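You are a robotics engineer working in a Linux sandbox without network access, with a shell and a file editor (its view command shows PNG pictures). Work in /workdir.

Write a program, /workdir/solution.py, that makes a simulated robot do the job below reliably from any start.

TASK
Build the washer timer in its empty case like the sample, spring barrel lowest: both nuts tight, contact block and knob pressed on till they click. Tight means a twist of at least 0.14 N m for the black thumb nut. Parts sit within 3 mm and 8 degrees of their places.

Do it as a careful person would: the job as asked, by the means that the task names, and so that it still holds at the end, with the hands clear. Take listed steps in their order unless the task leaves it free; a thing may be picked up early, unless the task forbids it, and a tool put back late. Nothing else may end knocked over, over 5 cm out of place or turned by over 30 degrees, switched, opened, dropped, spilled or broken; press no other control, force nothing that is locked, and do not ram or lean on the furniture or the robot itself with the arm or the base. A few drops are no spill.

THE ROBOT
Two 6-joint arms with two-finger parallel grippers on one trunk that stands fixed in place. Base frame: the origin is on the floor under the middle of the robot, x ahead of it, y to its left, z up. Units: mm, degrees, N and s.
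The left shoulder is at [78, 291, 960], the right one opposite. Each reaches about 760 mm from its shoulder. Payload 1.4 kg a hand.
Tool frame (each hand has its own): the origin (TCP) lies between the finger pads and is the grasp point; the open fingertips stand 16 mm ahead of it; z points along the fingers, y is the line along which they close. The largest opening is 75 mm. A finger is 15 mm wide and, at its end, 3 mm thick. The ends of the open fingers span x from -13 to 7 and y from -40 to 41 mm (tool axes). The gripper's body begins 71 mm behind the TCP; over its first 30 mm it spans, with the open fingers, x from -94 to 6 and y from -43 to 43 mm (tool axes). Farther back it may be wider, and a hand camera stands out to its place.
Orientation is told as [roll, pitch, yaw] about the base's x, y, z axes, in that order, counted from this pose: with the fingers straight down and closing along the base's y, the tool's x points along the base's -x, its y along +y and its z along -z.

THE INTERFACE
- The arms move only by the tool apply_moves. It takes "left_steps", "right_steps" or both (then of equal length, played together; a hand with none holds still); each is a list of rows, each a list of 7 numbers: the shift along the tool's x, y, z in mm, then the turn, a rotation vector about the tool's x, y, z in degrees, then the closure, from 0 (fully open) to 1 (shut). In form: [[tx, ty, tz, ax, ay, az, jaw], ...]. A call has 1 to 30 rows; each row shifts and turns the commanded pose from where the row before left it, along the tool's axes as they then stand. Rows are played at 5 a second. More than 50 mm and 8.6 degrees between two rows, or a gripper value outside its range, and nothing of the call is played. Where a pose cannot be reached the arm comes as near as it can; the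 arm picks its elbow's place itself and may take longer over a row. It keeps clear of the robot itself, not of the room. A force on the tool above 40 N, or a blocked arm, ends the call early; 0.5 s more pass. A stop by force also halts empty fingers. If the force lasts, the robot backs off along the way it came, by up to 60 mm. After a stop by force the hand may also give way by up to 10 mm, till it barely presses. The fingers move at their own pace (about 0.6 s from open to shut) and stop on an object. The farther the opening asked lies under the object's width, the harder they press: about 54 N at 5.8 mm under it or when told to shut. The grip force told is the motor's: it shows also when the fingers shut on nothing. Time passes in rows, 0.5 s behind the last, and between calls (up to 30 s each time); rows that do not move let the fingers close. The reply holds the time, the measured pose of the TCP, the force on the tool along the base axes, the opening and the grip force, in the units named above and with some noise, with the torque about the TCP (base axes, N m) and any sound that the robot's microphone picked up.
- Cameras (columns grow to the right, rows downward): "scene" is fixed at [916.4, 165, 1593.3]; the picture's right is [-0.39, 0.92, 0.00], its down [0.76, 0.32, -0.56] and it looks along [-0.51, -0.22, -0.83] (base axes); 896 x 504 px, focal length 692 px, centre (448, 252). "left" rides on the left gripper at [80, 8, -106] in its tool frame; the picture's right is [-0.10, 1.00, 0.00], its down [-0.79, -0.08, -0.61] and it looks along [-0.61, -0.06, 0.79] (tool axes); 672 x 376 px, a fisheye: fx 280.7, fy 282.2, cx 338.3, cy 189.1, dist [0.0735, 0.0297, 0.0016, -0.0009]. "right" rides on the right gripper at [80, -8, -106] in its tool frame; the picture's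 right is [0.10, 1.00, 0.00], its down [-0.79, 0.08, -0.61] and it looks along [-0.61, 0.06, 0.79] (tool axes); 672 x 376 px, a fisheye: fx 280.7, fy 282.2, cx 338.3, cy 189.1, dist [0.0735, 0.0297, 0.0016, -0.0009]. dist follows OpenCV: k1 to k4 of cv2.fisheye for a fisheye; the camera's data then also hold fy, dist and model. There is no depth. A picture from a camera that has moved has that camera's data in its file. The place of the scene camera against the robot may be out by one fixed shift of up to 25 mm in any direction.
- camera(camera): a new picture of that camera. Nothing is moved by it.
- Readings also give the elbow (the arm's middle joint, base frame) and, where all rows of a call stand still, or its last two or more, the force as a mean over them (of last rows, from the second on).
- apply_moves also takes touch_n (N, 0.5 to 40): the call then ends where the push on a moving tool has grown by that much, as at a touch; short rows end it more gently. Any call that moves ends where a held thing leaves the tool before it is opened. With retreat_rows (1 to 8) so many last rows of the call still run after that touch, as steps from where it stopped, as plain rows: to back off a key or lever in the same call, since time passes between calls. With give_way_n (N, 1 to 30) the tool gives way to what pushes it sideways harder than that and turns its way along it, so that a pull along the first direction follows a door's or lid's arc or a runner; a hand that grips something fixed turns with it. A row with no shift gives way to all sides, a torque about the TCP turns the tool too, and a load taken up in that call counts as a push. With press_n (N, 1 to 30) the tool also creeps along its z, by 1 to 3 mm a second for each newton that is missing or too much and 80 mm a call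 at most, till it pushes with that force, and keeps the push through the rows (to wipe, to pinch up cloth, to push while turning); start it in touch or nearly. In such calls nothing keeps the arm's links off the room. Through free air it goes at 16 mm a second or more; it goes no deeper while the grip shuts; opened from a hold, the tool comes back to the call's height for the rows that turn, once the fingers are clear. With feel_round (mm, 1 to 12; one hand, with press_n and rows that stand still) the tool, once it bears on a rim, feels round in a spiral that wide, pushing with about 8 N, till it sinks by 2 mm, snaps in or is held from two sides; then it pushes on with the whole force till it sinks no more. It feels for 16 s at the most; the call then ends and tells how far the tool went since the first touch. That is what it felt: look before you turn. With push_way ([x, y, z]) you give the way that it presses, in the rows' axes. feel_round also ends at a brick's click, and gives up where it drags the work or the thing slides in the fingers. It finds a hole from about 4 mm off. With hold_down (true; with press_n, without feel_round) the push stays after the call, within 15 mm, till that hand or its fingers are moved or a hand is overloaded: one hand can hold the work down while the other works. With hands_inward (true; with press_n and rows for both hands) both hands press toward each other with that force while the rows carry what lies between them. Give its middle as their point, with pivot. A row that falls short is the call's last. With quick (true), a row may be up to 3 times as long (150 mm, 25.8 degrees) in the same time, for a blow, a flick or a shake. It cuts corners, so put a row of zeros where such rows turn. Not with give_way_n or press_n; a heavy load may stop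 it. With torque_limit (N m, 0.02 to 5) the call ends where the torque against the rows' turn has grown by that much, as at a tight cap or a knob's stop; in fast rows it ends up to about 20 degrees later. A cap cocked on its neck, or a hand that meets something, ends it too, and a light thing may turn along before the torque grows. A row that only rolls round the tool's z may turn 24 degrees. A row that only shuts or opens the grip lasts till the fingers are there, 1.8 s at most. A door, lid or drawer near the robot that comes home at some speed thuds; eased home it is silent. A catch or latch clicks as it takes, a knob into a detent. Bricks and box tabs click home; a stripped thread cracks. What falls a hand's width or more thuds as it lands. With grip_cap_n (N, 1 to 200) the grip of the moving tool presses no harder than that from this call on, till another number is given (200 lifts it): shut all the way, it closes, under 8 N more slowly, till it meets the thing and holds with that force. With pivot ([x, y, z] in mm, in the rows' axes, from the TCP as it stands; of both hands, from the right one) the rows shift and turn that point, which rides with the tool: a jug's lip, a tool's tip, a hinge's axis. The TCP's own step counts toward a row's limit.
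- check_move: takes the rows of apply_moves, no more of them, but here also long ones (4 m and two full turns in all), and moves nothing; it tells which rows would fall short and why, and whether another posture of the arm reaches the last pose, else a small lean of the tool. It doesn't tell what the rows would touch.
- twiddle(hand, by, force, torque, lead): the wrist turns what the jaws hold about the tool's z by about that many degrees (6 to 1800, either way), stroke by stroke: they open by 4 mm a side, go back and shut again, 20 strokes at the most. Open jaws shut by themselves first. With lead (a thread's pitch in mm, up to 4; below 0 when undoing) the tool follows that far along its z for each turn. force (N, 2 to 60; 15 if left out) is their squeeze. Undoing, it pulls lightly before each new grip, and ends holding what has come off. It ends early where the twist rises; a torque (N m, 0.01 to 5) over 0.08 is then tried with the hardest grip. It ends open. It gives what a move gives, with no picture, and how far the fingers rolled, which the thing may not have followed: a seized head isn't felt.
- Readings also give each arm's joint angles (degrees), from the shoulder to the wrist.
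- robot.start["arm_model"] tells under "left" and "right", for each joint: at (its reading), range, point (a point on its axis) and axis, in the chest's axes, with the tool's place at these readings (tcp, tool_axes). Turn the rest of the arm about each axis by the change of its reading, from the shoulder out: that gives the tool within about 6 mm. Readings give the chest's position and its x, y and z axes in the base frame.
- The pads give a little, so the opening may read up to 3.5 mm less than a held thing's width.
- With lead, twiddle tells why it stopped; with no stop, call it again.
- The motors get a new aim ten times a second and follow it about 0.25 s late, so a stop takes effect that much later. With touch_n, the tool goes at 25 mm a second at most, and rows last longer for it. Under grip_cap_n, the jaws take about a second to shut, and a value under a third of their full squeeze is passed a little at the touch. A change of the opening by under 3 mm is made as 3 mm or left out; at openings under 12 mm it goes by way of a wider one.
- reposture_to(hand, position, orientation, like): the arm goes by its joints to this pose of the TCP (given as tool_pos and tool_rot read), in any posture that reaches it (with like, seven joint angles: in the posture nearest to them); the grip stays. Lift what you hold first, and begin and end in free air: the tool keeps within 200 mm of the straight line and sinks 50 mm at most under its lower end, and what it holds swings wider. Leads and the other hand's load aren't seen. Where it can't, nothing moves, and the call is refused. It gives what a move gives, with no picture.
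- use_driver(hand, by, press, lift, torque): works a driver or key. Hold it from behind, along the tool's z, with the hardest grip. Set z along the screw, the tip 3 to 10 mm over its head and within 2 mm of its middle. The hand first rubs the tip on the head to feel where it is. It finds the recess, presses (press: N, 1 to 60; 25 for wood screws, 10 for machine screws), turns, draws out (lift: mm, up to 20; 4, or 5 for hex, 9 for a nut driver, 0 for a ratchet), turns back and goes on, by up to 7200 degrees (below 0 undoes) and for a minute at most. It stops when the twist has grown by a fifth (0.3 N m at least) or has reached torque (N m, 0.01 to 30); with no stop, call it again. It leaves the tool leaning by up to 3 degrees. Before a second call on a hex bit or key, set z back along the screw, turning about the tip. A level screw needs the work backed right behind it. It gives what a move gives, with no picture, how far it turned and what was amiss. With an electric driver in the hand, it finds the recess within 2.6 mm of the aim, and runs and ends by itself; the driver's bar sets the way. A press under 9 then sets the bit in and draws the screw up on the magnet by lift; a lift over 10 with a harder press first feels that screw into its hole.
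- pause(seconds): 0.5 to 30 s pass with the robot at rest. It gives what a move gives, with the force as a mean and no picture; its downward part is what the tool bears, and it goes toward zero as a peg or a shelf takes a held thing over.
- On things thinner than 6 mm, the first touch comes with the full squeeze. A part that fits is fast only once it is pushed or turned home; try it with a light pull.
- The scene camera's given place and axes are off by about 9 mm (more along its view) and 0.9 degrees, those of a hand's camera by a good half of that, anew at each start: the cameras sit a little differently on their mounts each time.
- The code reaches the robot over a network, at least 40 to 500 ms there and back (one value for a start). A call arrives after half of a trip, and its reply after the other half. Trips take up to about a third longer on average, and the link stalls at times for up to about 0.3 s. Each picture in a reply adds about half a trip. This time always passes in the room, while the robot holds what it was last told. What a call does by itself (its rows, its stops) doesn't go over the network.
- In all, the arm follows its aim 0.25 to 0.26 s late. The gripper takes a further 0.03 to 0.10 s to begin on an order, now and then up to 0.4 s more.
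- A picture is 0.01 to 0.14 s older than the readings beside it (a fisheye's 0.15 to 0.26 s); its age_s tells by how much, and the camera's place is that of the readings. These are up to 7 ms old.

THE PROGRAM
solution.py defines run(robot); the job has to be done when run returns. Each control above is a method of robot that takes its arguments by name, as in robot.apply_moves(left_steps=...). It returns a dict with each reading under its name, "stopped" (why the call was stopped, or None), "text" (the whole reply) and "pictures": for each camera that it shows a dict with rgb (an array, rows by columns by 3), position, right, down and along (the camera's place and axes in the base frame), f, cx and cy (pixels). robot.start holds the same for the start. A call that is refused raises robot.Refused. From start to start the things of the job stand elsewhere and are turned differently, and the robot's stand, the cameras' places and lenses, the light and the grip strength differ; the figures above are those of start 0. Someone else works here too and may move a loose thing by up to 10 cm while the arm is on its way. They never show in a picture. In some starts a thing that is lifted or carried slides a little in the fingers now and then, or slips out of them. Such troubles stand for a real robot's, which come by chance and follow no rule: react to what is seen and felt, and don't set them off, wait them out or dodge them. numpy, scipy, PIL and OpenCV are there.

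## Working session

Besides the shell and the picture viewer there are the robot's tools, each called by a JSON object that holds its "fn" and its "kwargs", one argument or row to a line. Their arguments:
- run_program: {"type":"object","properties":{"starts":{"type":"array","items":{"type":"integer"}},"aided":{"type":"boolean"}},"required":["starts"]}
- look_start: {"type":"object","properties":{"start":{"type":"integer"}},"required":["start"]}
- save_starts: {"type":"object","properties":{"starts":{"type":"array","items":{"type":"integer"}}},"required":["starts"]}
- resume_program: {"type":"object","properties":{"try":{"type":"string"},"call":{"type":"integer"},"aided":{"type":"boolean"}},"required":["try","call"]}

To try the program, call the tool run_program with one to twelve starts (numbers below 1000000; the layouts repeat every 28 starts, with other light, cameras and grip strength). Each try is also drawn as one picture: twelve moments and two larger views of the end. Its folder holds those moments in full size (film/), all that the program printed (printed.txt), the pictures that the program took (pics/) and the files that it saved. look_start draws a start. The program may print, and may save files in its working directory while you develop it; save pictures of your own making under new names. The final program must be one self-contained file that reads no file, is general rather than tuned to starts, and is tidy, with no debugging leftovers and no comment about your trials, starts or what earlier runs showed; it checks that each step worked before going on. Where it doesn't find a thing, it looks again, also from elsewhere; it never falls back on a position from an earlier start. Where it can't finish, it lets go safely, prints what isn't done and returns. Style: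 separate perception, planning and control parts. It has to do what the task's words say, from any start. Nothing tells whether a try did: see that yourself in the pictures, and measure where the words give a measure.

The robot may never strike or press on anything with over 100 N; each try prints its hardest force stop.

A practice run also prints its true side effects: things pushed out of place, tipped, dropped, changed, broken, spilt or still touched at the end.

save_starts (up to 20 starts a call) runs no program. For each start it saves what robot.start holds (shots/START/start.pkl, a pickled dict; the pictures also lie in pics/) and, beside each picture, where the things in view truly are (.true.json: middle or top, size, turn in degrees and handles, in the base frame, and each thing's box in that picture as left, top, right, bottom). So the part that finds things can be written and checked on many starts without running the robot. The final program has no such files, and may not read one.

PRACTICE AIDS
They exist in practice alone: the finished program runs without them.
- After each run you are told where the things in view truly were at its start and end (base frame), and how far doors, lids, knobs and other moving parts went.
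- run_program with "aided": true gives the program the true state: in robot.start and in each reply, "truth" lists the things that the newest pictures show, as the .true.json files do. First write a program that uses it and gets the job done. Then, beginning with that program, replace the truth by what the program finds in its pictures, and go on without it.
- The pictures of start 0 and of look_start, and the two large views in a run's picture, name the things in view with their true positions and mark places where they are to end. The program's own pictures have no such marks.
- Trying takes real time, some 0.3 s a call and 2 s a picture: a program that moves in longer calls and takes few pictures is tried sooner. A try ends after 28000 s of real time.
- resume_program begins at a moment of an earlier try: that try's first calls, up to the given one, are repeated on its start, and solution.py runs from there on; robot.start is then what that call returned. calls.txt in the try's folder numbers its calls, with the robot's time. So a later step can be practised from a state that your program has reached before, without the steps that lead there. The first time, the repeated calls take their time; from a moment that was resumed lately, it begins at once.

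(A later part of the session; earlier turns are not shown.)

```bash
cd /workdir; cat src/15_things.py; cat tests/dbg.py; cat build.sh
```

```text
# ======================================================================================
# What the things and the hand look like
# ======================================================================================

COLOURS = {
    "unknown": (np.nan,) * 3, "steel": (np.nan,) * 3, "wood": (.68, .52, .35), "tray": (.30, .30, .31),
    "mat": (.40, .50, .40), "white": (.85, .85, .83), "yellow": (.80, .62, .12), "blue": (.20, .32, .62),
    "brass": (.85, .62, .18), "red": (.70, .22, .20), "black": (.17, .17, .17), "cream": (.80, .78, .68),
    "brown": (.58, .36, .27), "grey": (.58, .58, .58), "clear": (.60, .63, .62), "bore": (.04, .04, .04),
}
STUFFS = list(COLOURS)
PALETTE = np.array(list(COLOURS.values()))

FLOOR = 15.0
POST_TOP = 52.7
PLATE_TOP = 56.7
STUD_TOP = 66.0
SHAFT_TOP = 67.7
POSTS = ((0.0, -60.0), (0.0, 60.0))
SHAFT = (0.0, 22.0)
POCKET = (-35.0, 22.0)
PINS = {"white": (8.07, -36.5, 16.9), "yellow": (-5.47, -17.5, 21.9), "blue": (15.3, -3.0, 26.9)}
PIN_LENGTH = 15.6


def walls(x, y, half_x, half_y, thick, low, high):
    return [(x - half_x, x - half_x + thick, y - half_y, y + half_y, low, high, "tray"),
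            (x + half_x - thick, x + half_x, y - half_y, y + half_y, low, high, "tray"),
            (x - half_x, x + half_x, y - half_y, y - half_y + thick, low, high, "tray"),
            (x - half_x, x + half_x, y + half_y - thick, y + half_y, low, high, "tray")]


def housing(x, y):
    boxes = [(x - 55.5, x + 55.5, y - 79.1, y + 79.1, 0, 12, "wood"),
             (x - 47.85, x + 47.85, y - 68.9, y + 68.9, 12, FLOOR, "tray")]
    return boxes + walls(x, y, 47.85, 68.9, 2.6, 12, 19.6)


def case_solid():
    cylinders = [(*SHAFT, 3, FLOOR, SHAFT_TOP, "steel")]
    cylinders += [(x, y, 3.1, 12, 12.8, "steel") for x in (-50, 50) for y in (-74, 74)]
    for x, y in POSTS:
        cylinders += [(x, y, 5, FLOOR, POST_TOP, "tray"), (x, y, 2, POST_TOP, STUD_TOP, "steel")]
    for x, y, seat in PINS.values():
        cylinders += [(x, y, 3.9, FLOOR, seat, "tray"), (x, y, 1.2, seat, seat + PIN_LENGTH, "steel")]
    return Solid(housing(0, 0) + walls(*POCKET, 9, 17, 2.7, FLOOR, 20.8), cylinders)


HERE = np.eye(4)
CASE = case_solid()
SAMPLE_AT = (8.0, -197.6)
MAT_EDGES = np.array([(-166.7, 75.5), (-295.2, 289.7)])
TABLE = -3.0
BENCH = Solid([(*MAT_EDGES.ravel(), TABLE, 0, "mat")] + housing(*SAMPLE_AT))
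SIGN = Solid([(54, 64, -238, -158, 64, 95, "unknown"), (56, 66, -202, -194, 0, 95, "unknown")])
PLATE_AT = (-106.1, -194.7, 10.0)
TRESTLE = Solid([(-24, 24, y - 3.5, y + 3.5, -10, 0, "wood") for y in (-40, 40)])
TRUNK = Solid([(-60, 180, -445, 445, 800, 850, "unknown")])     # in the robot's base frame; it may overhang the mat


def ground_at(points):
    """The height of the mat or the table under points."""
    inside = (points[..., :2] > MAT_EDGES[:, 0]) & (points[..., :2] < MAT_EDGES[:, 1])
    return np.where(inside.all(-1), 0, TABLE)


# The rim of a finger's pad (x, z), from its tip backwards, and the finger's thickness along z.
PAD_RIM = np.array([(4.2, 15.6), (3.1, 15.2), (-0.1, 15), (-2.9, 14.4), (-7, 11), (-9.25, 9.5), (-12.3, 5.3),
                    (-16.1, 1.1), (-19.45, -2.9), (-22.8, -7), (-26.6, -10.6), (-30.5, -14.2)])
FINGER_BACK = 6.5
FINGER_THICKNESS = np.array([(13.6, 3.2), (9.8, 3.84), (5.3, 4.6), (0.6, 5.3), (-3, 6.1), (-6.8, 6.8),
                             (-10.8, 7.4), (-17.8, 9.9), (-24, 12.6), (-30.4, 14.9), (-35.2, 17.5),
                             (-53, 24.6)])
FINGERTIP = np.array([4.5, 0, 15.7])    # the lowest point of a leaning finger
CAMERA_AT = np.array([80.0, 0, -106])
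FULL_OPENING = 75.0


def finger_lines(opening, side):
    """The far rim of a finger's pad and the near outer edge of the finger, in the tool frame."""
    rim = np.c_[PAD_RIM[:, 0], np.full(len(PAD_RIM), side * opening / 2), PAD_RIM[:, 1]]
    z, thickness = FINGER_THICKNESS.T
    return rim, np.c_[np.full(len(z), FINGER_BACK), side * (opening / 2 + thickness), z]


def shut_hand():
    """Points over the fingers and, with some room to spare, over the gripper, its camera and the wrist.

    A fourth column tells to which side a point moves as the fingers open.
    """
    points = []
    for z in (15.7, 14.4, *np.arange(12, -30, -3), *np.arange(-32, -72, -6)):
        front = np.interp(-z, [*-PAD_RIM[:, 1], 72], [*PAD_RIM[:, 0], -85])
        back = FINGER_BACK if z < 14 else FINGERTIP[0] + FINGERTIP[2] - z
        thickness = np.interp(-z, -FINGER_THICKNESS[:, 0], FINGER_THICKNESS[:, 1])
        for x in np.linspace(front, back, int(min(2 + (back - front) / 4, 9))):
            points += [(x, side * out, z, side) for side in (-1, 1) for out in (0, thickness)]
    points += [(x, y, -68, 0) for x in np.linspace(-98, 10, 9) for y in np.linspace(-48, 48, 7)]
    ball = unit(np.array([(x, y, z) for x in (0, 1, 2) for y in (-2, -1, 0, 1, 2) for z in (-2, -1, 1, 2)]))
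    for centre, radius in ((CAMERA_AT, 24), ((20, 0, -130), 35), ((-44, 0, -190), 55)):
        points += [(*point, 0) for point in centre + radius * ball]
    return np.array(points)


SHUT_HAND = shut_hand()


def hand_points(opening):
    return SHUT_HAND[:, :3] + np.asarray(opening)[..., None, None] * SHUT_HAND[:, 3:] * (0, 0.5, 0)


# ======================================================================================
# The parts and the ways to hold them
# ======================================================================================

@dataclass(eq=False)
class Part:
    """A part of the timer. Its frame lies in the middle of its underside as it is built in."""
    name: str
    solid: Solid
    seat: np.ndarray        # its pose when built in
    entry: float            # how far over its seat it meets its pin, stud, shaft or pocket
    grips: np.ndarray       # tool poses in its frame
    widths: np.ndarray      # between the fingers, for each grip
    kind: str = "round"     # or "block" or "plate"
    fastening: str = ""     # "click" or "thread"
    hub: bool = False       # it is held by a hub over a wider disc
    teeth: float = 0.0      # their depth
    ripple: float = 0.0     # how far lobes, ribs or blurred teeth stand off the round rim
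    pose: np.ndarray = None
    mounted: bool = False   # it sits on its pin, stud or shaft or in its pocket
    done: bool = False

    def __post_init__(self):
        self.widths = np.broadcast_to(self.widths, len(self.grips))
        self.corners = np.vstack(self.solid.hulls())
        self.round = self.kind == "round"


def stack(bore, *discs):
    """A round solid from the radius of its bore and (radius, top, stuff) of its discs, the lowest first."""
    lows = [0] + [top for _, top, _ in discs]
    cylinders = [(0, 0, radius, low, top, stuff) for (radius, top, stuff), low in zip(discs, lows)]
    if bore:
        cylinders.append((0, 0, bore, lows[-1] - 0.1, lows[-1] + 0.02, "bore"))
    return Solid(cylinders=cylinders, spacing=1.5)


TILTS = np.arange(-40.0, 51, 5)
ALL_ROUND = upright(np.zeros(3), np.arange(0.0, 360, 10))
LYING = frame(turn((0, 90, 0)), (-15, 0, 6))        # the contact block with its strips up
LEANING = frame(turn((0, 12, 0)), (0, 0, 1.3))      # the same, about to tip onto its foot


def pinches(tip, tilts=TILTS):
    """Tool poses whose pads shut on the z axis with the fingertips at that height."""
    axes = tool_axes(tilts, 0.0)
    lower = np.maximum(((FINGERTIP[::2] - PAD_RIM[:6]) @ axes[:, 2, ::2].T).max(0), 0)
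    return frame(axes, np.c_[0.11 * tilts - 4.4, 0 * tilts, tip + lower] - axes @ FINGERTIP)


def round_part(name, solid, place, peg_top, width, tip, **more):
    return Part(name, solid, upright(place), peg_top - place[2], pinches(tip), width, **more)


def gear(colour, radius):
    solid = stack(1.75, (radius, 4.1, colour), (6.33, 14.1, colour))
    pin = PINS[colour]
    return round_part(f"{colour} gear", solid, pin, pin[2] + PIN_LENGTH, 13, 5.5, hub=True, teeth=2.2, ripple=0.3)


def contact_block():
    boxes = [(-5.95, 5.95, -13.9, 13.9, 0, 29.2, "brown")]
    for y in (-8, 0, 8):
        boxes += [(-6.3, -5.8, y - 2.16, y + 2.16, 11.8, 29.8, "brass"),
                  (-6.3, 6.3, y - 2.16, y + 2.16, 29.1, 29.8, "brass")]
    axes = np.concatenate([tool_axes(np.arange(-135.0, 136, 5), heading) for heading in (0.0, 180.0)])
    by_sides = frame(axes, (-1.5, 0, 20) - axes @ (0.5, 0, 9.5))
    by_ends = np.concatenate([inverse(LYING) @ upright((0, 0, 0), heading) @ pinches(3) for heading in (-90, 90)])
    widths = [28] * len(by_sides) + [30] * len(by_ends)
    return Part("contact block", Solid(boxes, spacing=1.5), upright((*POCKET, FLOOR)), 5.8,
                np.concatenate([by_sides, by_ends]), widths, "block", "click")


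def top_plate():
    holes = [(x, y, radius, 3.9, 4.02, "bore") for (x, y), radius in zip((*POSTS, SHAFT), (3.05, 3.05, 3.5))]
    solid = Solid([(-20, 20, -71, 71, 0, 4, "clear")], holes, spacing=1.5)
    grips = [upright((0, y, 0), heading + skew) @ pinches(-2.5) for heading in (-90, 90)
             for y, skew in ((-20, 0), (0, 0), (20, 0), (60, 0), (60, -15), (60, 15))]
    return Part("top plate", solid, upright((0, 0, POST_TOP)), SHAFT_TOP - POST_TOP, np.concatenate(grips), 40, "plate")


def timer_parts():
    """All parts in the order of building."""
    barrel = stack(4.15, (18.8, 10.7, "grey"), (6.85, 16.7, "grey"))
    brass = stack(3.75, (22.95, 3.9, "brass"), (7.5, 9.8, "brass"))
    cam = stack(3.75, (12, 7.8, "red"))
    nut = stack(3.25, (6.5, 3, "black"), (9.85, 12, "black"))
    knob = stack(0, (15.75, 16.7, "cream"), (13.9, 18.7, "cream"))
    return [round_part("spring barrel", barrel, (*SHAFT, FLOOR), SHAFT_TOP, 14, 11, hub=True),
            gear("white", 14.05), gear("yellow", 17.05), gear("blue", 19),
            round_part("brass gear", brass, (*SHAFT, 31.8), SHAFT_TOP, 15, 4.1, hub=True, teeth=2.2, ripple=0.2),
            round_part("switch cam", cam, (*SHAFT, 41.7), SHAFT_TOP, 25, 1.5, ripple=0.8),
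            contact_block(), top_plate(),
            *(round_part("thumb nut", nut, (*post, PLATE_TOP), STUD_TOP, 20, 3, fastening="thread") for post in POSTS),
            round_part("knob", knob, (*SHAFT, PLATE_TOP + 2.1), SHAFT_TOP, 32, 8, fastening="click")]


SAMPLE_PARTS = [(part.solid, shifted(part.seat, (*SAMPLE_AT, 0))) for part in timer_parts()]
FURNITURE = [(SIGN, HERE), (TRESTLE, upright(PLATE_AT)), *SAMPLE_PARTS]
HOUSINGS = [(CASE, HERE), (BENCH, HERE)]




# ---- dev only
import pickle, time, os, traceback
np.set_printoptions(suppress=True,precision=1,linewidth=220,formatter={'float':lambda x:f'{x:.1f}'})
class Rec:
    def __init__(s,robot,start=None):
        s.robot=robot; s.start=start or robot.start; s.Refused=robot.Refused; s.log=[]; s.t=0; s.n=0; s.pics=0
    def __getattr__(s,name):
        f=getattr(s.robot,name)
        def call(**kw):
            r=f(**kw); s.n+=1; s.pics+=name=='camera'
            s.log.append((name,kw,{k:v for k,v in r.items() if k!='pictures'},{c:{k:(v if k!='rgb' else cv2.imencode('.png',v)[1]) for k,v in p.items()} for c,p in (r.get('pictures') or {}).items()}))
            s.t=r.get('time_s',s.t)
            e=extra(r) if name!='camera' else []
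            if e: note('  !!',*e)
            return r
        return call
    def save(s): pickle.dump(dict(start=s.start,log=s.log,shots=SHOTS),open('log.pkl','wb'))
def extra(r):
    return [l for l in r['text'].split('\n') if l and not l.startswith(('left_','right_','time','chest','right joints','left joints','truth','stops so far'))]
def desc(T): return f'{np.degrees(np.arcsin(-T[2,0])):.0f}/{wrapped(np.degrees(np.arctan2(T[1,1],T[0,1]))-90):.0f}'
REC=None; SHOTS={}
NOTES=open('notes.txt','a')
_print=print
def note(*a): _print(f'{REC.n}|{REC.t:.0f}' if REC else '',*a,flush=True,file=NOTES)
def print(*a):
    note('>>',*a); _print(REC.n if REC else '',*a)
def dump_state(obj,path):
    class P(pickle.Pickler):
        def persistent_id(s,o):
            if o is REC: return ('robot',)
            if isinstance(o,type) and globals().get(o.__name__) is o: return ('cls',o.__name__)
    with open(path,'wb') as f: P(f).dump(obj)
def load_state(path):
    class U(pickle.Unpickler):
        def persistent_load(s,k): return REC if k[0]=='robot' else globals()[k[1]]
    return U(open(path,'rb')).load()
def checkpoint(job,name):
    dump_state((job,REC.n),f'state_{REC.n}.pkl'); note('checkpoint',name)
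_look=Hand.look
def _loc(self,wide=False):
    f=picture=_look(self,wide)
    SHOTS[REC.n]=dict(pose=picture.pose,mount=self.arm.mount,opening=picture.opening,parts=[p.pose for p in self.world.parts],held=self.held if self.part else None,index=self.world.parts.index(self.part) if self.part else None,at=len(REC.log)-1,base=self.world.base)
    return f
Hand.look=_loc
_run=run
def run(robot):
    global REC
    REC=Rec(robot)
    try:
        if RESUME:
            job,REC.n=load_state(RESUME); fresh=timer_parts()
            for p,q in zip(job.world.parts,fresh): q.pose,q.done,q.mounted,q.score=p.pose,p.done,p.mounted,0
            job.world.parts=fresh
            global Job
            keep=Job; Job=lambda r: job
        _run(REC)
    except Exception: traceback.print_exc(file=__import__('sys').stdout)
    finally: note('END pics',REC.pics); REC.save()
#!/bin/bash
# ./build.sh final | ./build.sh dev ["ONLY list"] [resume state path]
cd /workdir
if [ "$1" = final ]; then cat src/[0-9]*.py | grep -v '#DBG$' > solution.py
else cat src/[0-9]*.py tests/dbg.py > solution.py; echo "ONLY=[$2]; RESUME='$3'" >> solution.py; fi
python3 -c "import ast;ast.parse(open('solution.py').read())"; wc -l solution.py
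```

```bash
cd /workdir; cat src/20_tracking.py; cat dev/ed.py dev/plans.py
```

```text
# ======================================================================================
# Perception: pictures and the fitting of models to their edges
# ======================================================================================

class Picture:
    """A camera picture with its lens."""

    def __init__(self, data):
        self.image = data["rgb"].astype(np.float32) / 255
        self.linear = self.image ** 2.2
        self.focal = np.array([data["f"], data.get("fy", data["f"])])
        self.centre = np.array([data["cx"], data["cy"]]) - 0.5
        self.fisheye = data["dist"] if data.get("model") == "fisheye" else None
        axes = Rotation.from_matrix(np.array([data["right"], data["down"], data["along"]]).T)
        self.told = frame(axes.as_matrix(), data["position"])
        self.hidden = np.zeros(self.image.shape[:2], np.uint8)
        self.pose = None        # in the case frame
        self.fit = None         # of that pose, if the picture shows the case

    def _bend(self, angle):
        return angle * np.polyval([*self.fisheye[::-1], 1], angle * angle)

    def project(self, points):
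        """Pixels of points in the camera's frame."""
        if self.fisheye is None:
            return points[..., :2] / np.maximum(points[..., 2:], 1e-3) * self.focal + self.centre
        off_axis = np.maximum(length(points[..., :2]), 1e-9)
        bent = self._bend(np.minimum(np.arctan2(off_axis, points[..., 2]), 1.5))
        return points[..., :2] * (bent / off_axis)[..., None] * self.focal + self.centre

    def pixels(self, points):
        """Pixels of points in the case frame."""
        return self.project(moved(inverse(self.pose), points))

    def rays(self, pixels):
        flat = (pixels - self.centre) / self.focal
        if self.fisheye is None:
            return unit(np.concatenate([flat, np.ones_like(flat[..., :1])], -1))
        angles = np.linspace(0, 1.5, 1501)
        angle = np.interp(length(flat), self._bend(angles), angles)[..., None]
        return np.concatenate([unit(flat) * np.sin(angle), np.cos(angle)], -1)

    def shows(self, pixels, border=4):
        """Which pixels lie in the picture and are not hidden by the hand."""
        rows, columns = self.hidden.shape
        u, v = np.round(pixels[..., 0]).astype(int), np.round(pixels[..., 1]).astype(int)
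        inside = (u >= border) & (u < columns - border) & (v >= border) & (v < rows - border)
        return inside & (self.hidden[np.where(inside, v, 0), np.where(inside, u, 0)] == 0)

    def hide(self, points, margin=3):
        """Marks the outline of points in the camera's frame as hidden."""
        hull = cv2.convexHull(np.round(self.project(points)).astype(np.int32))
        cv2.fillConvexPoly(self.hidden, hull, 1)
        cv2.polylines(self.hidden, [hull], True, 1, 2 * margin)

    def hide_hand(self, mount, opening):
        """Marks the fingers and the gripper's body as hidden; mount is the camera in the tool frame."""
        to_camera = inverse(mount)
        for side in (-1, 1):
            rim, edge = finger_lines(opening, side)
            root = [(-75, side * opening / 2, -62), (FINGER_BACK, side * (opening / 2 + 25), -58)]
            self.hide(moved(to_camera, np.vstack([rim, edge[:7]])))
            self.hide(moved(to_camera, np.vstack([rim[5:], edge[6:], root])))
        wide = max(50, opening / 2 + 26)
        body = [(x, y, z) for x in (-94, 9) for y in np.linspace(-wide, wide, 7) for z in (-53, -110)]
        self.hide(moved(to_camera, body))


def sample(image, pixels):
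    pixels = pixels.astype(np.float32)
    return cv2.remap(image, pixels[..., 0], pixels[..., 1], cv2.INTER_CUBIC, borderMode=cv2.BORDER_REPLICATE)


@dataclass
class Outline:
    """Edge points that a picture should show."""
    points: np.ndarray      # in the frame of the tracked thing
    normals: np.ndarray     # in the picture
    contrast: np.ndarray    # change of colour along the normal; NaN where it is not known
    stuff: np.ndarray       # behind and ahead of the edge


def outline_of(picture, solids, pose, others=(), width=2.0, tops_only=False):
    """The visible, clean edges of solids that stand at pose among the other bodies."""
    to_camera = inverse(picture.pose) @ pose
    eye = picture.pose[:3, 3]
    bodies = [(solid, pose) for solid in solids] + list(others)
    edges = [solid.edges(inverse(to_camera)[:3, 3]) for solid in solids]
    points, tangents = (np.vstack(column) for column in zip(*edges))
    seen = moved(to_camera, points)
    pixels = picture.project(seen)
    along = (picture.project(seen + 0.1 * tangents @ to_camera[:3, :3].T) - pixels) * 10
    k = np.flatnonzero(picture.shows(pixels) & (seen[:, 2] > 10) & (length(along) > 0.25))
    sight = moved(pose, points[k]) - eye
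    k = k[cast(bodies, eye, unit(sight))[0] > length(sight) - 0.3]
    normals = unit(along[k])[:, ::-1] * (-1, 1)
    probes = pixels[k, None] + np.array([-width, -0.25, 0.25, width])[:, None] * normals[:, None]
    _, stuff, top = cast(bodies, eye, picture.rays(probes).reshape(-1, 3) @ picture.pose[:3, :3].T)
    stuff, top = stuff.reshape(-1, 4), top.reshape(-1, 4)
    look = 2 * stuff + top
    clean = (look[:, 1] != look[:, 2]) & (look[:, 0] == look[:, 1]) & (look[:, 2] == look[:, 3])
    if tops_only:
        clean &= (np.isin(stuff[:, 1:3], solids[0].stuff) & top[:, 1:3]).any(1)
    colour = PALETTE[stuff[:, 1:3]] * np.where(top[:, 1:3], 1, 0.5)[..., None]
    mat_rim = (np.sort(stuff[:, 1:3]) == (0, STUFFS.index("mat"))).all(1)
    colour[mat_rim] = np.sign(stuff[mat_rim, 1:3, None]) * (-1, 2, -1)      # whatever lies beyond is less green
    return Outline(points[k][clean], normals[clean], (colour[:, 1] - colour[:, 0])[clean], stuff[clean, 1:3])


def find_edges(image, pixels, normals, contrast, reach):
    """Offset along the normal and strength of the likeliest edge near each pixel of a linear image."""
    offsets = np.arange(-reach - 2, reach + 2.01, 0.5)
    line = pixels[:, None] + offsets[:, None] * normals[:, None]
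    across = (normals[:, ::-1] * (-1, 1))[:, None]
    profile = sum(sample(image, line + side * across) for side in (-1, 0, 1)) / 3
    slope = (profile[:, 4:] - profile[:, :-4]) * 0.45 / (np.abs(profile).mean((1, 2), keepdims=True) + 0.01) ** 0.55
    offsets = offsets[2:-2]
    known = np.isfinite(contrast[:, 0])
    expected = np.where(known[:, None], contrast, 1)
    expected = unit(expected - 0.7 * expected.mean(1, keepdims=True))
    strength = np.where(known[:, None], np.einsum("nkc,nc->nk", slope, expected), length(slope))
    inner = strength[:, 1:-1]
    peak = (inner >= strength[:, :-2]) & (inner > strength[:, 2:]) & (inner > 0)
    rank = np.where(peak, np.sqrt(np.abs(inner)) * np.exp(-0.5 * (offsets[1:-1] / reach) ** 2), 0)
    best, each = rank.argmax(1) + 1, np.arange(len(rank))
    before, at, after = (strength[each, best + k] for k in (-1, 0, 1))
    fine = 0.25 * np.clip((before - after) / np.minimum(before - 2 * at + after, -1e-9), -1, 1)
    return offsets[best] + fine, np.where(rank.max(1) > 0, at, 0)


@dataclass
class Fit:
    """The result of fitting a model to a picture."""
    pose: np.ndarray
    information: np.ndarray = field(default_factory=lambda: np.zeros((6, 6)))
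    support: float = 0.0    # share of the expected edge points that were found
    count: int = 0          # number of the expected edge points


EDGE_NOISE = 0.8    # px; neighbouring edge points share their errors


def fit_edges(image, lens, start, doubt, outline_at, reaches, clear=0.08, slack=0.0):
    """Moves a pose (thing to camera) until its outline lies on the image's edges.

    doubt is the covariance of the start as a step in the thing's own frame; outline_at gives the
    Outline for a pose; reaches are the search widths in pixels, round by round. clear is the strength
    of a clear edge; slack tells by how many pixels the true outline may differ from the model's.
    """
    prior = np.linalg.inv(doubt)
    total, fit = np.zeros(6), Fit(start)
    for reach in np.add(reaches, 1.5 * slack):
        pose = start @ nudge(total)
        outline = outline_at(pose)
        if len(outline.points) < 8:
            return Fit(start)
        pixels = lens.project(moved(pose, outline.points))
        offset, strength = find_edges(image, pixels, outline.normals, outline.contrast, reach)
        probes = pose @ nudge(np.eye(6) * 1e-3)
        slopes = np.einsum("kni,ni->nk", lens.project(moved(probes, outline.points)) - pixels, outline.normals) * 1e3
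        trust = np.clip(strength / clear, 0, 1) ** 2
        step = np.zeros(6)
        for scale in np.geomspace(reach, max(0.4, reach / 5, 1.5 * slack), 8):
            weight = trust / (1 + ((offset - slopes @ step) / scale) ** 2) ** 2 / max(EDGE_NOISE, scale / 2) ** 2
            information = slopes.T @ (slopes * weight[:, None])
            step = np.linalg.solve(information + prior, slopes.T @ (weight * offset) - prior @ total)
        total = step_of(nudge(total) @ nudge(step))
        support = np.mean(trust * (np.abs(offset - slopes @ step) < 0.7 + slack))
        fit = Fit(start @ nudge(total), information, support, len(offset))
    return fit


def fit_part(picture, part, pose, doubt, others, reaches, lifted=False):
    """Fits the pose of a part to a picture whose own pose is known.

    Its teeth are blurred away; the foot of a round part that is not lifted is lost in its shadow.
    """
    def outline_at(to_camera):
        return outline_of(picture, [part.solid], picture.pose @ to_camera, others, tops_only=part.round and not lifted)

    start = inverse(picture.pose) @ pose
    scale = picture.focal[0] / length(start[:3, 3])
    blur = 0.35 * part.teeth * scale
    image = cv2.GaussianBlur(picture.linear, (0, 0), blur) if blur > 0.5 else picture.linear
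    fit = fit_edges(image, picture, start, doubt, outline_at, reaches, 0.08 / np.hypot(1, blur), part.ripple * scale)
    fit.pose = picture.pose @ fit.pose
    return fit


def fit_held(picture, part, tool, held, others):
    """Fits a part between the fingers, where it may have slid down; held is its last pose in the tool frame."""
    def fit_from(rise, doubt, reaches):
        return fit_part(picture, part, raised(tool @ held, rise), to_part @ doubt @ to_part.T, others, reaches, True)

    to_part = adjoint(inverse(held) @ frame(origin=FINGERTIP))
    fit = fit_from(0, spread((0.7, 0.3, 0.5), (0.3, 0.5, 0.3)), (3, 2, 1.5))
    if fit.support > 0.8:
        return fit
    loose = spread((1, 0.3, 1), (0.3, 2, 0.3)) + along_own_axes(tool, spread((0, 0, 2), 0))
    slid = max((fit_from(rise, loose, (5, 3, 2, 1.5)) for rise in range(3, -13, -3)), key=lambda fit: fit.support)
    note(f"     steady {fit.support:.2f} slid {slid.support:.2f}")  #DBG
    return slid if slid.support > (1.15 if part.round else 1.25) * fit.support + 0.05 else fit


def adjoint(pose):
    """Turns a small step in the frame at pose into the same motion in the outer frame."""
    axes, (x, y, z) = pose[:3, :3], pose[:3, 3]
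    lever = np.radians(np.array([[0, -z, y], [z, 0, -x], [-y, x, 0]]))
    return np.block([[axes, lever @ axes], [np.zeros((3, 3)), axes]])


def spread(shift, angle):
    """The covariance of a step from its standard deviations."""
    return np.diag(np.r_[np.broadcast_to(shift, 3), np.broadcast_to(angle, 3)].astype(float) ** 2)


def along_own_axes(pose, doubt):
    """The covariance of a step along the outer axes, told along the axes of a pose."""
    back = np.kron(np.eye(2), pose[:3, :3].T)
    return back @ doubt @ back.T


def fit_camera(picture, doubt, others=(), reaches=(6, 3, 2, 1.5)):
    """Fits the pose of a picture to the case, the sample and the mat."""
    guess = picture.pose
    to_case = adjoint(guess)

    def outline_at(to_camera):
        picture.pose = inverse(to_camera)
        return outline_of(picture, (CASE, BENCH), np.eye(4), others)

    fit = fit_edges(picture.linear, picture, inverse(guess), to_case @ doubt @ to_case.T, outline_at, reaches)
    picture.pose = guess
    pose = inverse(fit.pose)
    to_case = adjoint(pose)
    return Fit(pose, to_case.T @ fit.information @ to_case, fit.support, fit.count)


def fit_mount(pictures, told_mount):
    """Where a hand's camera truly sits in the tool frame, from pictures with the fingers open."""
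    lens, image = pictures[0], np.mean([p.linear for p in pictures], 0)
    points, tangents, outward = [], [], []
    for side in (-1, 1):
        for line, out in zip(finger_lines(FULL_OPENING, side), (-side, side)):
            for share in (0.17, 0.5, 0.83):
                points.append(line[:-1] + share * np.diff(line, axis=0))
                tangents.append(unit(np.diff(line, axis=0)))
                outward.append(np.tile((0, out, 0), (len(line) - 1, 1)))
    points, tangents, outward = np.vstack(points), np.vstack(tangents), np.vstack(outward)

    def outline_at(pose):
        pixels = lens.project(moved(pose, points))
        normals = unit(lens.project(moved(pose, points + 0.1 * tangents)) - pixels)[:, ::-1] * (-1, 1)
        normals *= np.sign(np.sum(normals * (lens.project(moved(pose, points + outward)) - pixels), 1))[:, None]
        return Outline(points, normals, np.ones((len(points), 3)), None)

    start = inverse(told_mount)
    normals = outline_at(start).normals
    bright = cv2.GaussianBlur(np.log(image.max(2) + 0.02), (0, 0), 1.5)
    grid = np.arange(-15, 15.1, 1.5)
    starts = start @ frame(origin=np.stack(np.meshgrid(grid, grid, grid), -1).reshape(-1, 3))
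    pixels = lens.project(moved(starts, points))
    rise = sample(bright, pixels + 2 * normals) - sample(bright, pixels - 2 * normals)
    start = starts[np.minimum(rise, 1).sum(1).argmax()]
    fit = fit_edges(image, lens, start, spread(5, 0.4), outline_at, (4, 3, 2, 1.5))
    fit.pose = inverse(fit.pose)
    return fit


def sub(f,a,b,n=1):
    f='/workdir/src/'+f if '/' not in f else f
    s=open(f).read(); assert a in s,(f,a); open(f,'w').write(s.replace(a,b) if n==0 else s.replace(a,b,n))
def span(f,a,b,new):
    """replace from marker a up to (not including) marker b"""
    f='/workdir/src/'+f if '/' not in f else f
    s=open(f).read(); i=s.index(a); j=s.index(b,i) if b else len(s); open(f,'w').write(s[:i]+new+s[j:])
from lib import *
exec(open('/workdir/tests/rec.py').read()); np.set_printoptions(precision=2)
def things(s):
    t={}
    for c in ['scene','left','right']:
        for th in json.load(open(f'/workdir/shots/{s}/pics/000_{c}.true.json'))['things']: t[(th['name'],tuple(th['centre']))]=th
    return list(t.values())
def true_parts(truth,stand):
    parts=timer_parts(); nuts=0
    for p in parts:
        ts=[t for t in truth if p.name in t['name']]; k=0
        if p.name=='thumb nut': k=nuts; nuts+=1
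        if k>=len(ts): continue
        t=ts[k]; c=np.array(t['centre']); p.tilt=t.get('tilt',0)
        if p.name=='contact block': p.pose=stand@upright([*c[:2],c[2]-6],t['yaw']-90)@LYING
        elif p.name=='top plate': p.pose=stand@upright([*c[:2],t['foot_top_z'][0]],t['yaw']+90)
        else: p.pose=stand@upright([*c[:2],t['foot_top_z'][0]],t['yaw'])
    return parts
def desc(T): return f'{np.degrees(np.arcsin(-T[2,0])):.0f}/{wrapped(np.degrees(np.arctan2(T[1,1],T[0,1]))-90):.0f}'
def setup(s):
    S=start_of(s); truth=things(s); stand=true_stand(truth); W=World(); W.base=stand; W.parts=true_parts(truth,stand)
    return W,{h:ArmModel(Chain(S['arm_model'][h],np.array([0,0,960.])),stand) for h in ('left','right')},stand
if __name__=='__main__':
  for s in map(int,sys.argv[2:]):
    W,models,stand=setup(s); out=[]; t0=time.time()
    for i,p in enumerate(W.parts):
        o=p.name[:5]+f'({p.pose[0,3]:.0f},{p.pose[1,3]:.0f})'
        if str(i) in sys.argv[1].split(','):
          for n in range(5):
            rel=Relief(W.bodies(p),p); tr=plan_transfer(p,models,rel)
            if tr is None: o+=' NONE'; break
            o+=f' {tr.side[0].upper()}{tr.cost:.0f}[{desc(tr.start@tr.grip)}>{desc(tr.end@tr.grip)}]'+(f'y{tr.grip[1,3]:.0f}' if 'plate' in p.name else 'e' if tr.width==30.3 else '')
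            p.pose=tr.end if abs(lean_of(tr.end)-12)>1 else upright(tr.end[:3,3]*(1,1,0),yaw_of(tr.end))
            if tr.final: break
          if p.fastening=='thread': st=plan_strokes(p,models,Relief(W.bodies(p),p)); o+=f' ~{st.side[0]}{desc(st.grip)[:-2]}:{st.first-st.last:.0f}'
          out.append(o)
        p.pose=p.seat
    print(s,f'{time.time()-t0:.0f}s',' | '.join(out),flush=True)
```

```bash
cd /workdir; ls -t dev | head -20; ls -t /tmp/*.py | head; cat dev/jj.py; cat dev/lib.py; grep -h "at grip" runs/026_*/notes.txt | wc -l; for r in runs/026_*; do awk '/== /{p=$3" "$4} /at grip/{print p, $0}' $r/notes.txt; done | awk '{k=$1" "$2; n[k]++; s[k]+=$11; q[k]+=$11*$11} END{for(k in n) print k,n[k],s[k]/n[k],sqrt(q[k]/n[k]-(s[k]/n[k])^2)}'
```

```text
cs4.py
cs3.py
cs2.py
cs.py
lg3.py
lg2.py
lg.py
jj.py
c61.py
st.py
hl8.py
hl7.py
sv3.py
sv2.py
sv.py
c14.py
hl6.py
hl5.py
hl4.py
hl3.py
/tmp/_all.py
/tmp/t.py
"""python3 jj.py run n0 n1 [name]: tip path by readings (base frame), force"""
exec(open('/workdir/dev/lib.py').read())
run=glob.glob(f'/workdir/runs/{sys.argv[1]}*')[0].split('/')[-1]; L=load(run); ch={h:Chain(L['start']['arm_model'][h],np.array([0,0,960.])) for h in ('left','right')}
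for n in range(int(sys.argv[2]),int(sys.argv[3])+1):
    name,kw,r,ps=L['log'][n-1]
    if name=='camera':
        print(n,'cam',[(t['centre'],t.get('tilt')) for t in r.get('truth',[]) if len(sys.argv)>4 and sys.argv[4] in t['name']]); continue
    h='left' if 'left_steps' in kw or kw.get('hand')=='left' else 'right'; T=read_pose(r,h); rows=np.array(kw.get(h+'_steps',[[0]*7]))
    print(n,name[:5],len(rows),'tip',moved(T,FINGERTIP).round(1),'J',ch[h].solve(T).round(1),'F',np.round(r[h+'_force']),'w',r[h+'_width'],r['stopped'] or '')
"""dev: load the source parts as one namespace"""
import glob,sys,pickle,json,os,time
_src=''.join(open(f).read() for f in sorted(glob.glob('/workdir/src/[0-9]*.py')))+'\ndef note(*a): print(*a)\n'
open('/tmp/_all.py','w').write(_src)
exec(compile(_src,'/tmp/_all.py','exec'))
np.set_printoptions(suppress=True,precision=2,linewidth=200)
def start_of(s): return pickle.load(open(f'/workdir/shots/{s}/start.pkl','rb'))
def rpy2R(r): return Rotation.from_euler('xyz',r,degrees=True).as_matrix()@FINGERS_DOWN
def read_pose(r,h): return frame(rpy2R(r[h+'_tool_rot']),r[h+'_tool_pos'])
def draw(pic,pts=(),scale=2,box=None,im=None,col=(255,0,0),g=0.8,r=14):
    H,W=pic.image.shape[:2]; box=np.array(box if box is not None else (0,0,W,H)).astype(int)
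    if im is None:
        M=np.array([[scale,0,(0.5-box[0])*scale-.5],[0,scale,(0.5-box[1])*scale-.5]],float)
        im=cv2.warpAffine((255*pic.image**g).astype(np.uint8),M,(int((box[2]-box[0])*scale),int((box[3]-box[1])*scale)),flags=cv2.INTER_CUBIC)
    for u in pts:
        q=(u-box[:2]+.5)*scale-.5
        if np.abs(q).max()<5000: cv2.circle(im,(int(round(q[0]*16)),int(round(q[1]*16))),r,col,-1,cv2.LINE_AA,4)
    return im
def sheet(ims,cols,path='/workdir/v/a.png'):
    h=max(i.shape[0] for i in ims); w=max(i.shape[1] for i in ims); n=-(-len(ims)//cols)
    out=np.zeros((n*h,cols*w,3),np.uint8)
    for k,i in enumerate(ims): out[k//cols*h:k//cols*h+i.shape[0],k%cols*w:k%cols*w+i.shape[1]]=i
    cv2.imwrite(path,out[...,::-1])
def label(im,t): cv2.putText(im,str(t),(3,13),cv2.FONT_HERSHEY_SIMPLEX,.45,(255,0,255),1,cv2.LINE_AA); return im
def load(run):
    L=pickle.load(open(f'/workdir/runs/{run}/log.pkl','rb'))
    for n,kw,r,ps in L['log']:
        for p in ps.values(): p['enc']=p['rgb']
    return L
def picture_of(p): return Picture({**p,'rgb':cv2.imdecode(p['enc'],1)})
202
knob left 14 2.02143 2.5403
knob right 5 1.28 1.7837
switch cam 12 0.0916667 0.777237
blue gear 28 -1.33214 1.9267
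top plate 25 0.788 2.36327
white gear 15 0.48 0.641041
thumb nut 23 0.808696 1.16951
contact block 40 -0.855 1.76663
yellow gear 13 0.307692 0.538462
brass gear 13 -0.469231 0.340553
spring barrel 14 -0.842857 0.999796
```

```bash
cd /workdir; cat dev/lg3.py; cat dev/lg.py | head -40; for r in runs/026_*; do awk -v r=$r '/== /{p=$3" "$4; l=$0} /at grip/{if (p=="top plate") print r, $0}' $r/notes.txt; done
```

```text
exec(open('/workdir/dev/lib.py').read())
from scipy.optimize import least_squares
D=pickle.load(open('/tmp/lag.pkl','rb'))
for j in range(6):
    X=[];Y=[];G=[]
    for g,k in enumerate(D):
        am,rec=D[k]
        if len(rec)<60: continue
        ch=Chain(am,np.array([0,0,960.])); N=np.array([r[0] for r in rec]); J=np.array([r[1] for r in rec]); lag=np.array([r[2] for r in rec])[:,j]; way=np.array([r[3] for r in rec])[:,j]; z=np.array([r[6] for r in rec])
        T,A,P=ch.walk(J); c=moved(T,[(-44,0,-120)])[:,0]
        tq=np.einsum('ni,ni->n',np.cross(c-P[:,j],-UP),A[:,j])/300 if j else length((c-P[:,1])[:,:2])/300
        ok=np.flatnonzero(way!=0); F=np.c_[way,way*np.abs(tq),tq]
        for a,b in zip(ok,ok[1:]):
            if N[b]-N[a]<8: X.append(F[b]-F[a]); Y.append(lag[b]-lag[a]); G.append(g)
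    X,Y,G=np.array(X),np.array(Y),np.array(G)
    for cols in ([0],[0,1],[0,1,2]):
        r=least_squares(lambda w:X[:,cols]@w-Y,np.zeros(len(cols)),loss='cauchy',f_scale=0.3)
        sc=[least_squares(lambda s:s*(X[G==g][:,cols]@r.x)-Y[G==g],[1.],loss='cauchy',f_scale=.3) for g in set(G)]
        print(j,len(Y),r.x,'res',np.percentile(np.abs(r.fun),[50,80,95]),'scaled',np.percentile(np.abs(np.concatenate([s.fun for s in sc])),[50,80,95]),np.percentile([s.x[0] for s in sc],[0,50,100]))
"""collect lag data -> /tmp/lag.pkl"""
exec(open('/workdir/dev/lib.py').read())
out={}
for d in sorted(glob.glob('/workdir/runs/025*')+glob.glob('/workdir/runs/026*')):
    run=d.split('/')[-1]; L=load(run)
    for h in ('left','right'):
        ch=Chain(L['start']['arm_model'][h],np.array([0,0,960.])); T=None; rec=[]; prev=None
        for n,(name,kw,r,ps) in enumerate(L['log'],1):
            if name=='reposture_to' and kw['hand']==h: T=frame(rpy2R(kw['orientation']),kw['position']); prev=ch.solve(read_pose(r,h))
            if name!='apply_moves' or h+'_steps' not in kw or T is None: continue
            Ts=[T]
            for row in kw[h+'_steps']: Ts.append(Ts[-1]@nudge(row[:6]))
            T=Ts[-1]; read=ch.solve(read_pose(r,h))
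            if r['stopped'] or 'out of reach' in r['text']: T=None; continue
            A=ch.solve(np.array(Ts)); dA=np.diff(A,axis=0); way=np.zeros(6)
            for x in dA: way=np.where(np.abs(x)>0.02,np.sign(x),way)
            mono=(dA*way>-0.02).all(0)
            if len(dA)>=4 and np.abs(dA[-1]).max()<1e-3: rec.append((n,read,A[-1]-read,way*(way*(read-prev)>1.0)*mono,r[h+'_width'],r[h+'_grasp_force'],read_pose(r,h)[2,3]))
            prev=read
        if rec: out[run,h]=(L['start']['arm_model'][h],rec)
pickle.dump(out,open('/tmp/lag.pkl','wb')); print(sum(len(v[1]) for v in out.values()))
runs/026_start56 260|528   at grip: ahead 3.6 aside 0.0 deep 1.5 open 72
runs/026_start56 316|721   at grip: ahead -1.6 aside -1.2 deep -1.8 open 72
runs/026_start57 269|622   at grip: ahead 2.8 aside 0.6 deep 6.3 open 72
runs/026_start57 274|628   at grip: ahead -3.2 aside -1.7 deep -0.7 open 72
runs/026_start57 308|735   at grip: ahead -2.9 aside 1.0 deep 2.7 open 72
runs/026_start57 413|906   at grip: ahead -0.6 aside 0.7 deep -1.4 open 72
runs/026_start58 244|510   at grip: ahead -0.7 aside 0.6 deep 0.9 open 72
runs/026_start59 305|631   at grip: ahead 4.2 aside 1.5 deep 3.3 open 72
runs/026_start59 310|637   at grip: ahead 0.7 aside 0.3 deep 0.7 open 72
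runs/026_start60 310|676   at grip: ahead 2.4 aside -1.0 deep 6.9 open 72
runs/026_start60 315|682   at grip: ahead -5.2 aside -0.1 deep 3.1 open 72
runs/026_start60 321|688   at grip: ahead 5.3 aside 5.4 deep -1.9 open 72
runs/026_start60 326|695   at grip: ahead -2.7 aside -1.9 deep 0.8 open 72
runs/026_start60 341|724   at grip: ahead -2.8 aside -0.4 deep 1.3 open 72
runs/026_start60 369|818   at grip: ahead 2.2 aside -0.5 deep -0.5 open 72
runs/026_start62 267|608   at grip: ahead 4.7 aside 1.5 deep 0.1 open 72
runs/026_start62 272|614   at grip: ahead -0.0 aside 1.5 deep 3.7 open 72
runs/026_start62 297|678   at grip: ahead -0.4 aside -0.7 deep 1.5 open 72
runs/026_start62 320|738   at grip: ahead -0.2 aside 0.5 deep -0.6 open 72
runs/026_start62 338|780   at grip: ahead 1.7 aside -0.3 deep -1.4 open 72
runs/026_start64 262|541   at grip: ahead -0.1 aside -0.6 deep -1.5 open 72
runs/026_start65 243|504   at grip: ahead -0.1 aside -1.7 deep -1.3 open 72
runs/026_start65 262|544   at grip: ahead 0.5 aside 0.4 deep -0.1 open 72
runs/026_start66 255|553   at grip: ahead 2.1 aside -0.5 deep -1.5 open 72
runs/026_start67 254|526   at grip: ahead 0.8 aside 1.4 deep -0.4 open 72
```

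```bash
cd /workdir/dev; ls /tmp/lag.pkl || python3 lg.py; python3 lg3.py; cd ..; sed -n '/== top plate/,/== thumb/p' runs/026_start60/notes.txt | grep -v "cam " | head -70
```

```text
/tmp/lag.pkl
0 2188 [0.39] res [0.14 0.28 0.5 ] scaled [0.11 0.24 0.48] [0.54 0.97 1.36]
0 2188 [ 0.49 -0.06] res [0.14 0.28 0.49] scaled [0.12 0.24 0.48] [0.57 0.97 1.38]
0 2188 [ 0.46 -0.05  0.06] res [0.14 0.28 0.49] scaled [0.12 0.24 0.47] [0.57 0.98 1.39]
1 2901 [1.57] res [0.4  0.82 1.27] scaled [0.33 0.75 1.29] [0.79 1.03 1.19]
1 2901 [0.43 0.82] res [0.27 0.59 1.1 ] scaled [0.26 0.57 1.05] [0.86 1.   1.1 ]
1 2901 [ 0.5   0.78 -0.41] res [0.26 0.56 1.02] scaled [0.26 0.55 1.01] [0.88 1.   1.09]
2 3403 [0.91] res [0.43 0.89 1.6 ] scaled [0.42 0.88 1.6 ] [0.68 0.97 1.24]
2 3403 [0.51 0.48] res [0.42 0.89 1.65] scaled [0.41 0.88 1.61] [0.65 0.97 1.22]
2 3403 [ 0.51  0.48 -0.32] res [0.42 0.88 1.65] scaled [0.41 0.87 1.62] [0.66 0.97 1.19]
3 4245 [0.87] res [0.36 0.75 1.28] scaled [0.34 0.73 1.29] [0.79 0.97 1.25]
3 4245 [0.72 1.34] res [0.34 0.72 1.24] scaled [0.32 0.7  1.23] [0.71 0.98 1.25]
3 4245 [0.72 1.34 0.02] res [0.34 0.72 1.24] scaled [0.32 0.7  1.23] [0.71 0.98 1.25]
4 1933 [0.8] res [0.32 0.86 1.51] scaled [0.23 0.65 1.33] [0.63 1.04 2.07]
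4 1933 [0.59 9.68] res [0.22 0.46 0.87] scaled [0.18 0.39 0.73] [0.73 1.   1.45]
4 1933 [ 0.6   4.27 -5.57] res [0.21 0.44 0.83] scaled [0.18 0.37 0.67] [0.82 1.01 1.42]
5 2514 [0.8] res [0.46 1.76 2.53] scaled [0.35 1.52 2.31] [0.65 1.05 2.26]
5 2514 [   0.67 3859.64] res [0.48 1.6  2.45] scaled [0.4  1.33 2.13] [0.59 1.05 2.22]
5 2514 [    0.68  3947.51 -1577.09] res [0.49 1.59 2.43] scaled [0.39 1.34 2.14] [0.59 1.01 2.21]
304|661 == top plate left 9 [-107.1 -193.7 10.0] 40/-75 [-140.0 -50.0 0.0] 40/-75 12.0
306|669    sight 0.14 [1.0 4.0 0.0]
306|669    sight 0.14 [1.0 4.0 0.0]
306|669    fit 0.68/238 sink 0.3 [-0.3 -4.4 -0.0] [-106.4 -194.1 10.0] lean 0
308|674    fit 0.61/184 sink 0.3 [-1.6 4.2 -0.1] [-107.5 -190.3 10.8] lean 0
310|676    fit 0.71/169 sink 0.2 [-0.4 -0.1 -0.0] [-107.6 -190.4 10.6] lean 0
310|676   at grip: ahead 2.4 aside -1.0 deep 6.9 open 72
313|680    fit 0.68/199 sink 0.3 [0.8 -1.6 -0.0] [-106.7 -192.3 10.5] lean 0
315|682    fit 0.76/161 sink 0.3 [-2.4 3.2 -0.0] [-108.1 -188.7 10.9] lean 0
315|682   at grip: ahead -5.2 aside -0.1 deep 3.1 open 72
318|686    fit 0.61/182 sink 0.3 [0.4 -0.4 -0.0] [-107.8 -189.4 10.7] lean 0
321|688    fit 0.49/251 sink 0.3 [2.5 -3.0 0.1] [-104.9 -191.5 8.8] lean 1
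321|688   at grip: ahead 5.3 aside 5.4 deep -1.9 open 72
324|692    fit 0.87/191 sink 0.2 [-0.9 -6.4 0.2] [-105.8 -198.0 9.0] lean 0
326|695    fit 0.85/198 sink 0.2 [-0.8 2.6 -0.2] [-106.1 -195.5 9.7] lean 1
326|695   at grip: ahead -2.7 aside -1.9 deep 0.8 open 72
328|700   shut 39.3 48.9
331|706      steady 0.49 slid 0.60
331|706    held 0.49/111 [0.9 -0.6 0.7 -0.1 -0.0 0.4]
333|710   lowered [1.8 -0.4 8.9 -0.2 0.1 -0.1]
335|713 == top plate left 4 [-138.2 -50.4 8.9] 25/-90 [0.0 0.0 52.7] 25/-90 12.0
337|717    sight 0.13 [-1.0 9.0 0.0]
337|717    sight 0.25 [0.0 2.0 0.0]
337|717    fit 0.43/303 sink 0.3 [-0.7 5.0 0.0] [-138.9 -43.3 8.9] lean 1
339|722    fit 0.41/354 sink 0.3 [-0.8 0.5 -0.1] [-139.2 -43.1 9.1] lean 3
341|724    fit 0.48/328 sink 0.3 [-0.8 2.9 -0.1] [-139.7 -40.5 9.0] lean 3
341|724   at grip: ahead -2.8 aside -0.4 deep 1.3 open 72
343|731   shut 0.0 40.3
343|731 >> the top plate is not between the fingers
361|769 survey top p[-139.0 -54.0 0.0]0.41 thumb[-141.0 107.0 0.0]0.63 thumb[-91.0 180.0 0.0]0.44 knob[-82.0 69.0 0.0]0.60
362|805 == top plate left 4 [-139.0 -54.0 0.0] 25/-90 [0.0 0.0 52.7] 25/-90 12.0
365|813    sight 0.54 [0.0 0.0 0.0]
365|813    fit 0.94/305 sink 0.3 [0.3 -0.2 -0.1] [-138.7 -54.2 -0.1] lean 0
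367|815    fit 0.85/358 sink 0.3 [-0.7 -0.2 -0.0] [-138.8 -54.2 -0.1] lean 0
369|818    fit 0.85/352 sink 0.3 [-0.9 0.6 0.1] [-139.0 -53.8 -0.2] lean 0
369|818   at grip: ahead 2.2 aside -0.5 deep -0.5 open 72
371|822   shut 38.6 52.1
374|826      steady 0.78 slid 0.79
374|826    held 0.78/247 [-0.1 -1.1 -0.1 -0.6 -0.1 0.1]
376|829    held 0.87/272 [0.0 -0.2 -0.3 0.1 -0.1 0.1]
376|829   hover [-0.1 0.9 0.3 0.3 0.2 0.1]
378|833   peck [-0.5 -0.4 -9.7 0.4 0.3 0.1] [0.1 0.3 0.0]
379|835   lowered [-0.8 -0.5 -0.3 0.0 0.1 -0.2]
382|838   check 0.95/275 height -0.6 lean 0 0.9 1.0 0.9 0.9 0.4 0.3 0.3
382|838 checkpoint thumb nut
382|838 == thumb nut left 5 [-141.0 107.0 0.0] 35/-70 [0.0 -60.0 56.7] 35/-70 12.0
```

```bash
cd /workdir/dev; python3 jj.py 026_start60 328 335; python3 tr.py 026_start60 plate 326 337; cd ..; grep -h -B0 "lowered" runs/026_*/notes.txt | awk '{print $5}' | tr -d '[]' | sort -n | tr '\n' ' '; cat dev/tr.py
```

```text
328 apply 1 tip [607.8 -73.8 749.8] J [33.3 75.4 42.  18.7 86.5  0.7] F [-6.  2.  2.] w 39.3 
329 apply 5 tip [609.3 -70.5 774.3] J [33.  73.8 39.  23.9 86.5  0.7] F [-0. -0. -2.] w 39.1 
330 apply 18 tip [484.6   8.8 778.6] J [ 32.1  38.9 107.2  -9.9  80.5 -10.2] F [ 2. -2. -2.] w 39.1 
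331 cam []
332 apply 5 tip [481.    9.9 751.4] J [ 32.1  42.7 107.6 -13.1  80.1 -10.7] F [-0.  0.  1.] w 39.1 
333 apply 5 tip [484.3   9.3 747.4] J [ 31.8  43.8 107.2 -14.1  79.6 -10.9] F [-2.  2.  3.] w 39.1 
334 apply 1 tip [484.5   6.1 747.7] J [ 31.8  44.  107.2 -15.   79.  -10.9] F [-3.  2.  2.] w 69.2 
335 apply 6 tip [485.    6.1 794.2] J [ 31.8  37.  106.5  -7.7  78.9 -11. ] F [-0. -1. -1.] w 69.2 
326 [([-106.1, -194.7, 12.0], 0, -45.0)] 
331 [([-137.9, -54.0, 40.0], 3, -44.0)] believed [-138.4  -49.9   39.3] lean 0
337 [([-138.6, -54.7, 2.0], 0, -45.0)] 
-6.4 -5.9 -5.2 -4.4 -2.4 -2.3 -2.2 -2.1 -2.0 -1.7 -1.7 -1.4 -1.3 -1.3 -1.2 -1.1 -0.6 -0.6 -0.5 -0.5 -0.5 -0.5 -0.4 -0.4 -0.3 -0.3 -0.3 -0.1 -0.1 -0.1 -0.1 -0.1 -0.1 -0.1                                                                                                                   -0.0 0.0 0.0 0.0 0.1 0.1 0.1 0.1 0.1 0.1 0.1 0.1 0.1 0.1 0.1 0.2 0.2 0.2 0.2 0.3 0.3 0.3 0.3 0.3 0.4 0.4 0.4 0.4 0.4 0.4 0.4 0.5 0.5 0.5 0.5 0.5 0.5 0.5 0.6 0.6 0.6 0.7 0.7 0.8 0.8 0.8 0.8 0.8 0.8 0.9 0.9 0.9 1.0 1.0 1.0 1.0 1.1 1.1 1.2 1.2 1.2 1.2 1.2 1.2 1.4 1.5 1.5 1.6 1.6 2.1 2.1 2.4 2.6 2.9 3.3 4.2 4.6 7.6 8.6 8.8 8.9 """python3 tr.py run name n0 n1: truth of a part in the case frame at the picture calls"""
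exec(open('/workdir/dev/lib.py').read()); exec(open('/workdir/tests/rec.py').read())
def case_truth(L,s):
    t={}
    for c in ['scene','left','right']:
        for th in json.load(open(f'/workdir/shots/{s%28}/pics/000_{c}.true.json'))['things']: t[(th['name'],tuple(th['centre']))]=th
    return true_stand(list(t.values()))
if __name__=='__main__':
    run=glob.glob(f'/workdir/runs/{sys.argv[1]}*')[0].split('/')[-1]; L=load(run); S=case_truth(L,int(run.split('start')[1]))
    for n,s in L['shots'].items():
        if int(sys.argv[3])<=n<=int(sys.argv[4]):
            r=L['log'][s['at']][2]; tool=s['pose']@inverse(s['mount']); o=''
            if s['index'] is not None: q=tool@s['held']; o=f"believed {moved(q,timer_parts()[s['index']].solid.middle).round(1)} lean {lean_of(q):.0f}"
            print(n,[(moved(S,t['centre']).round(1).tolist(),t.get('tilt'),t['yaw']) for t in r.get('truth',[]) if sys.argv[2] in t['name']],o)
```

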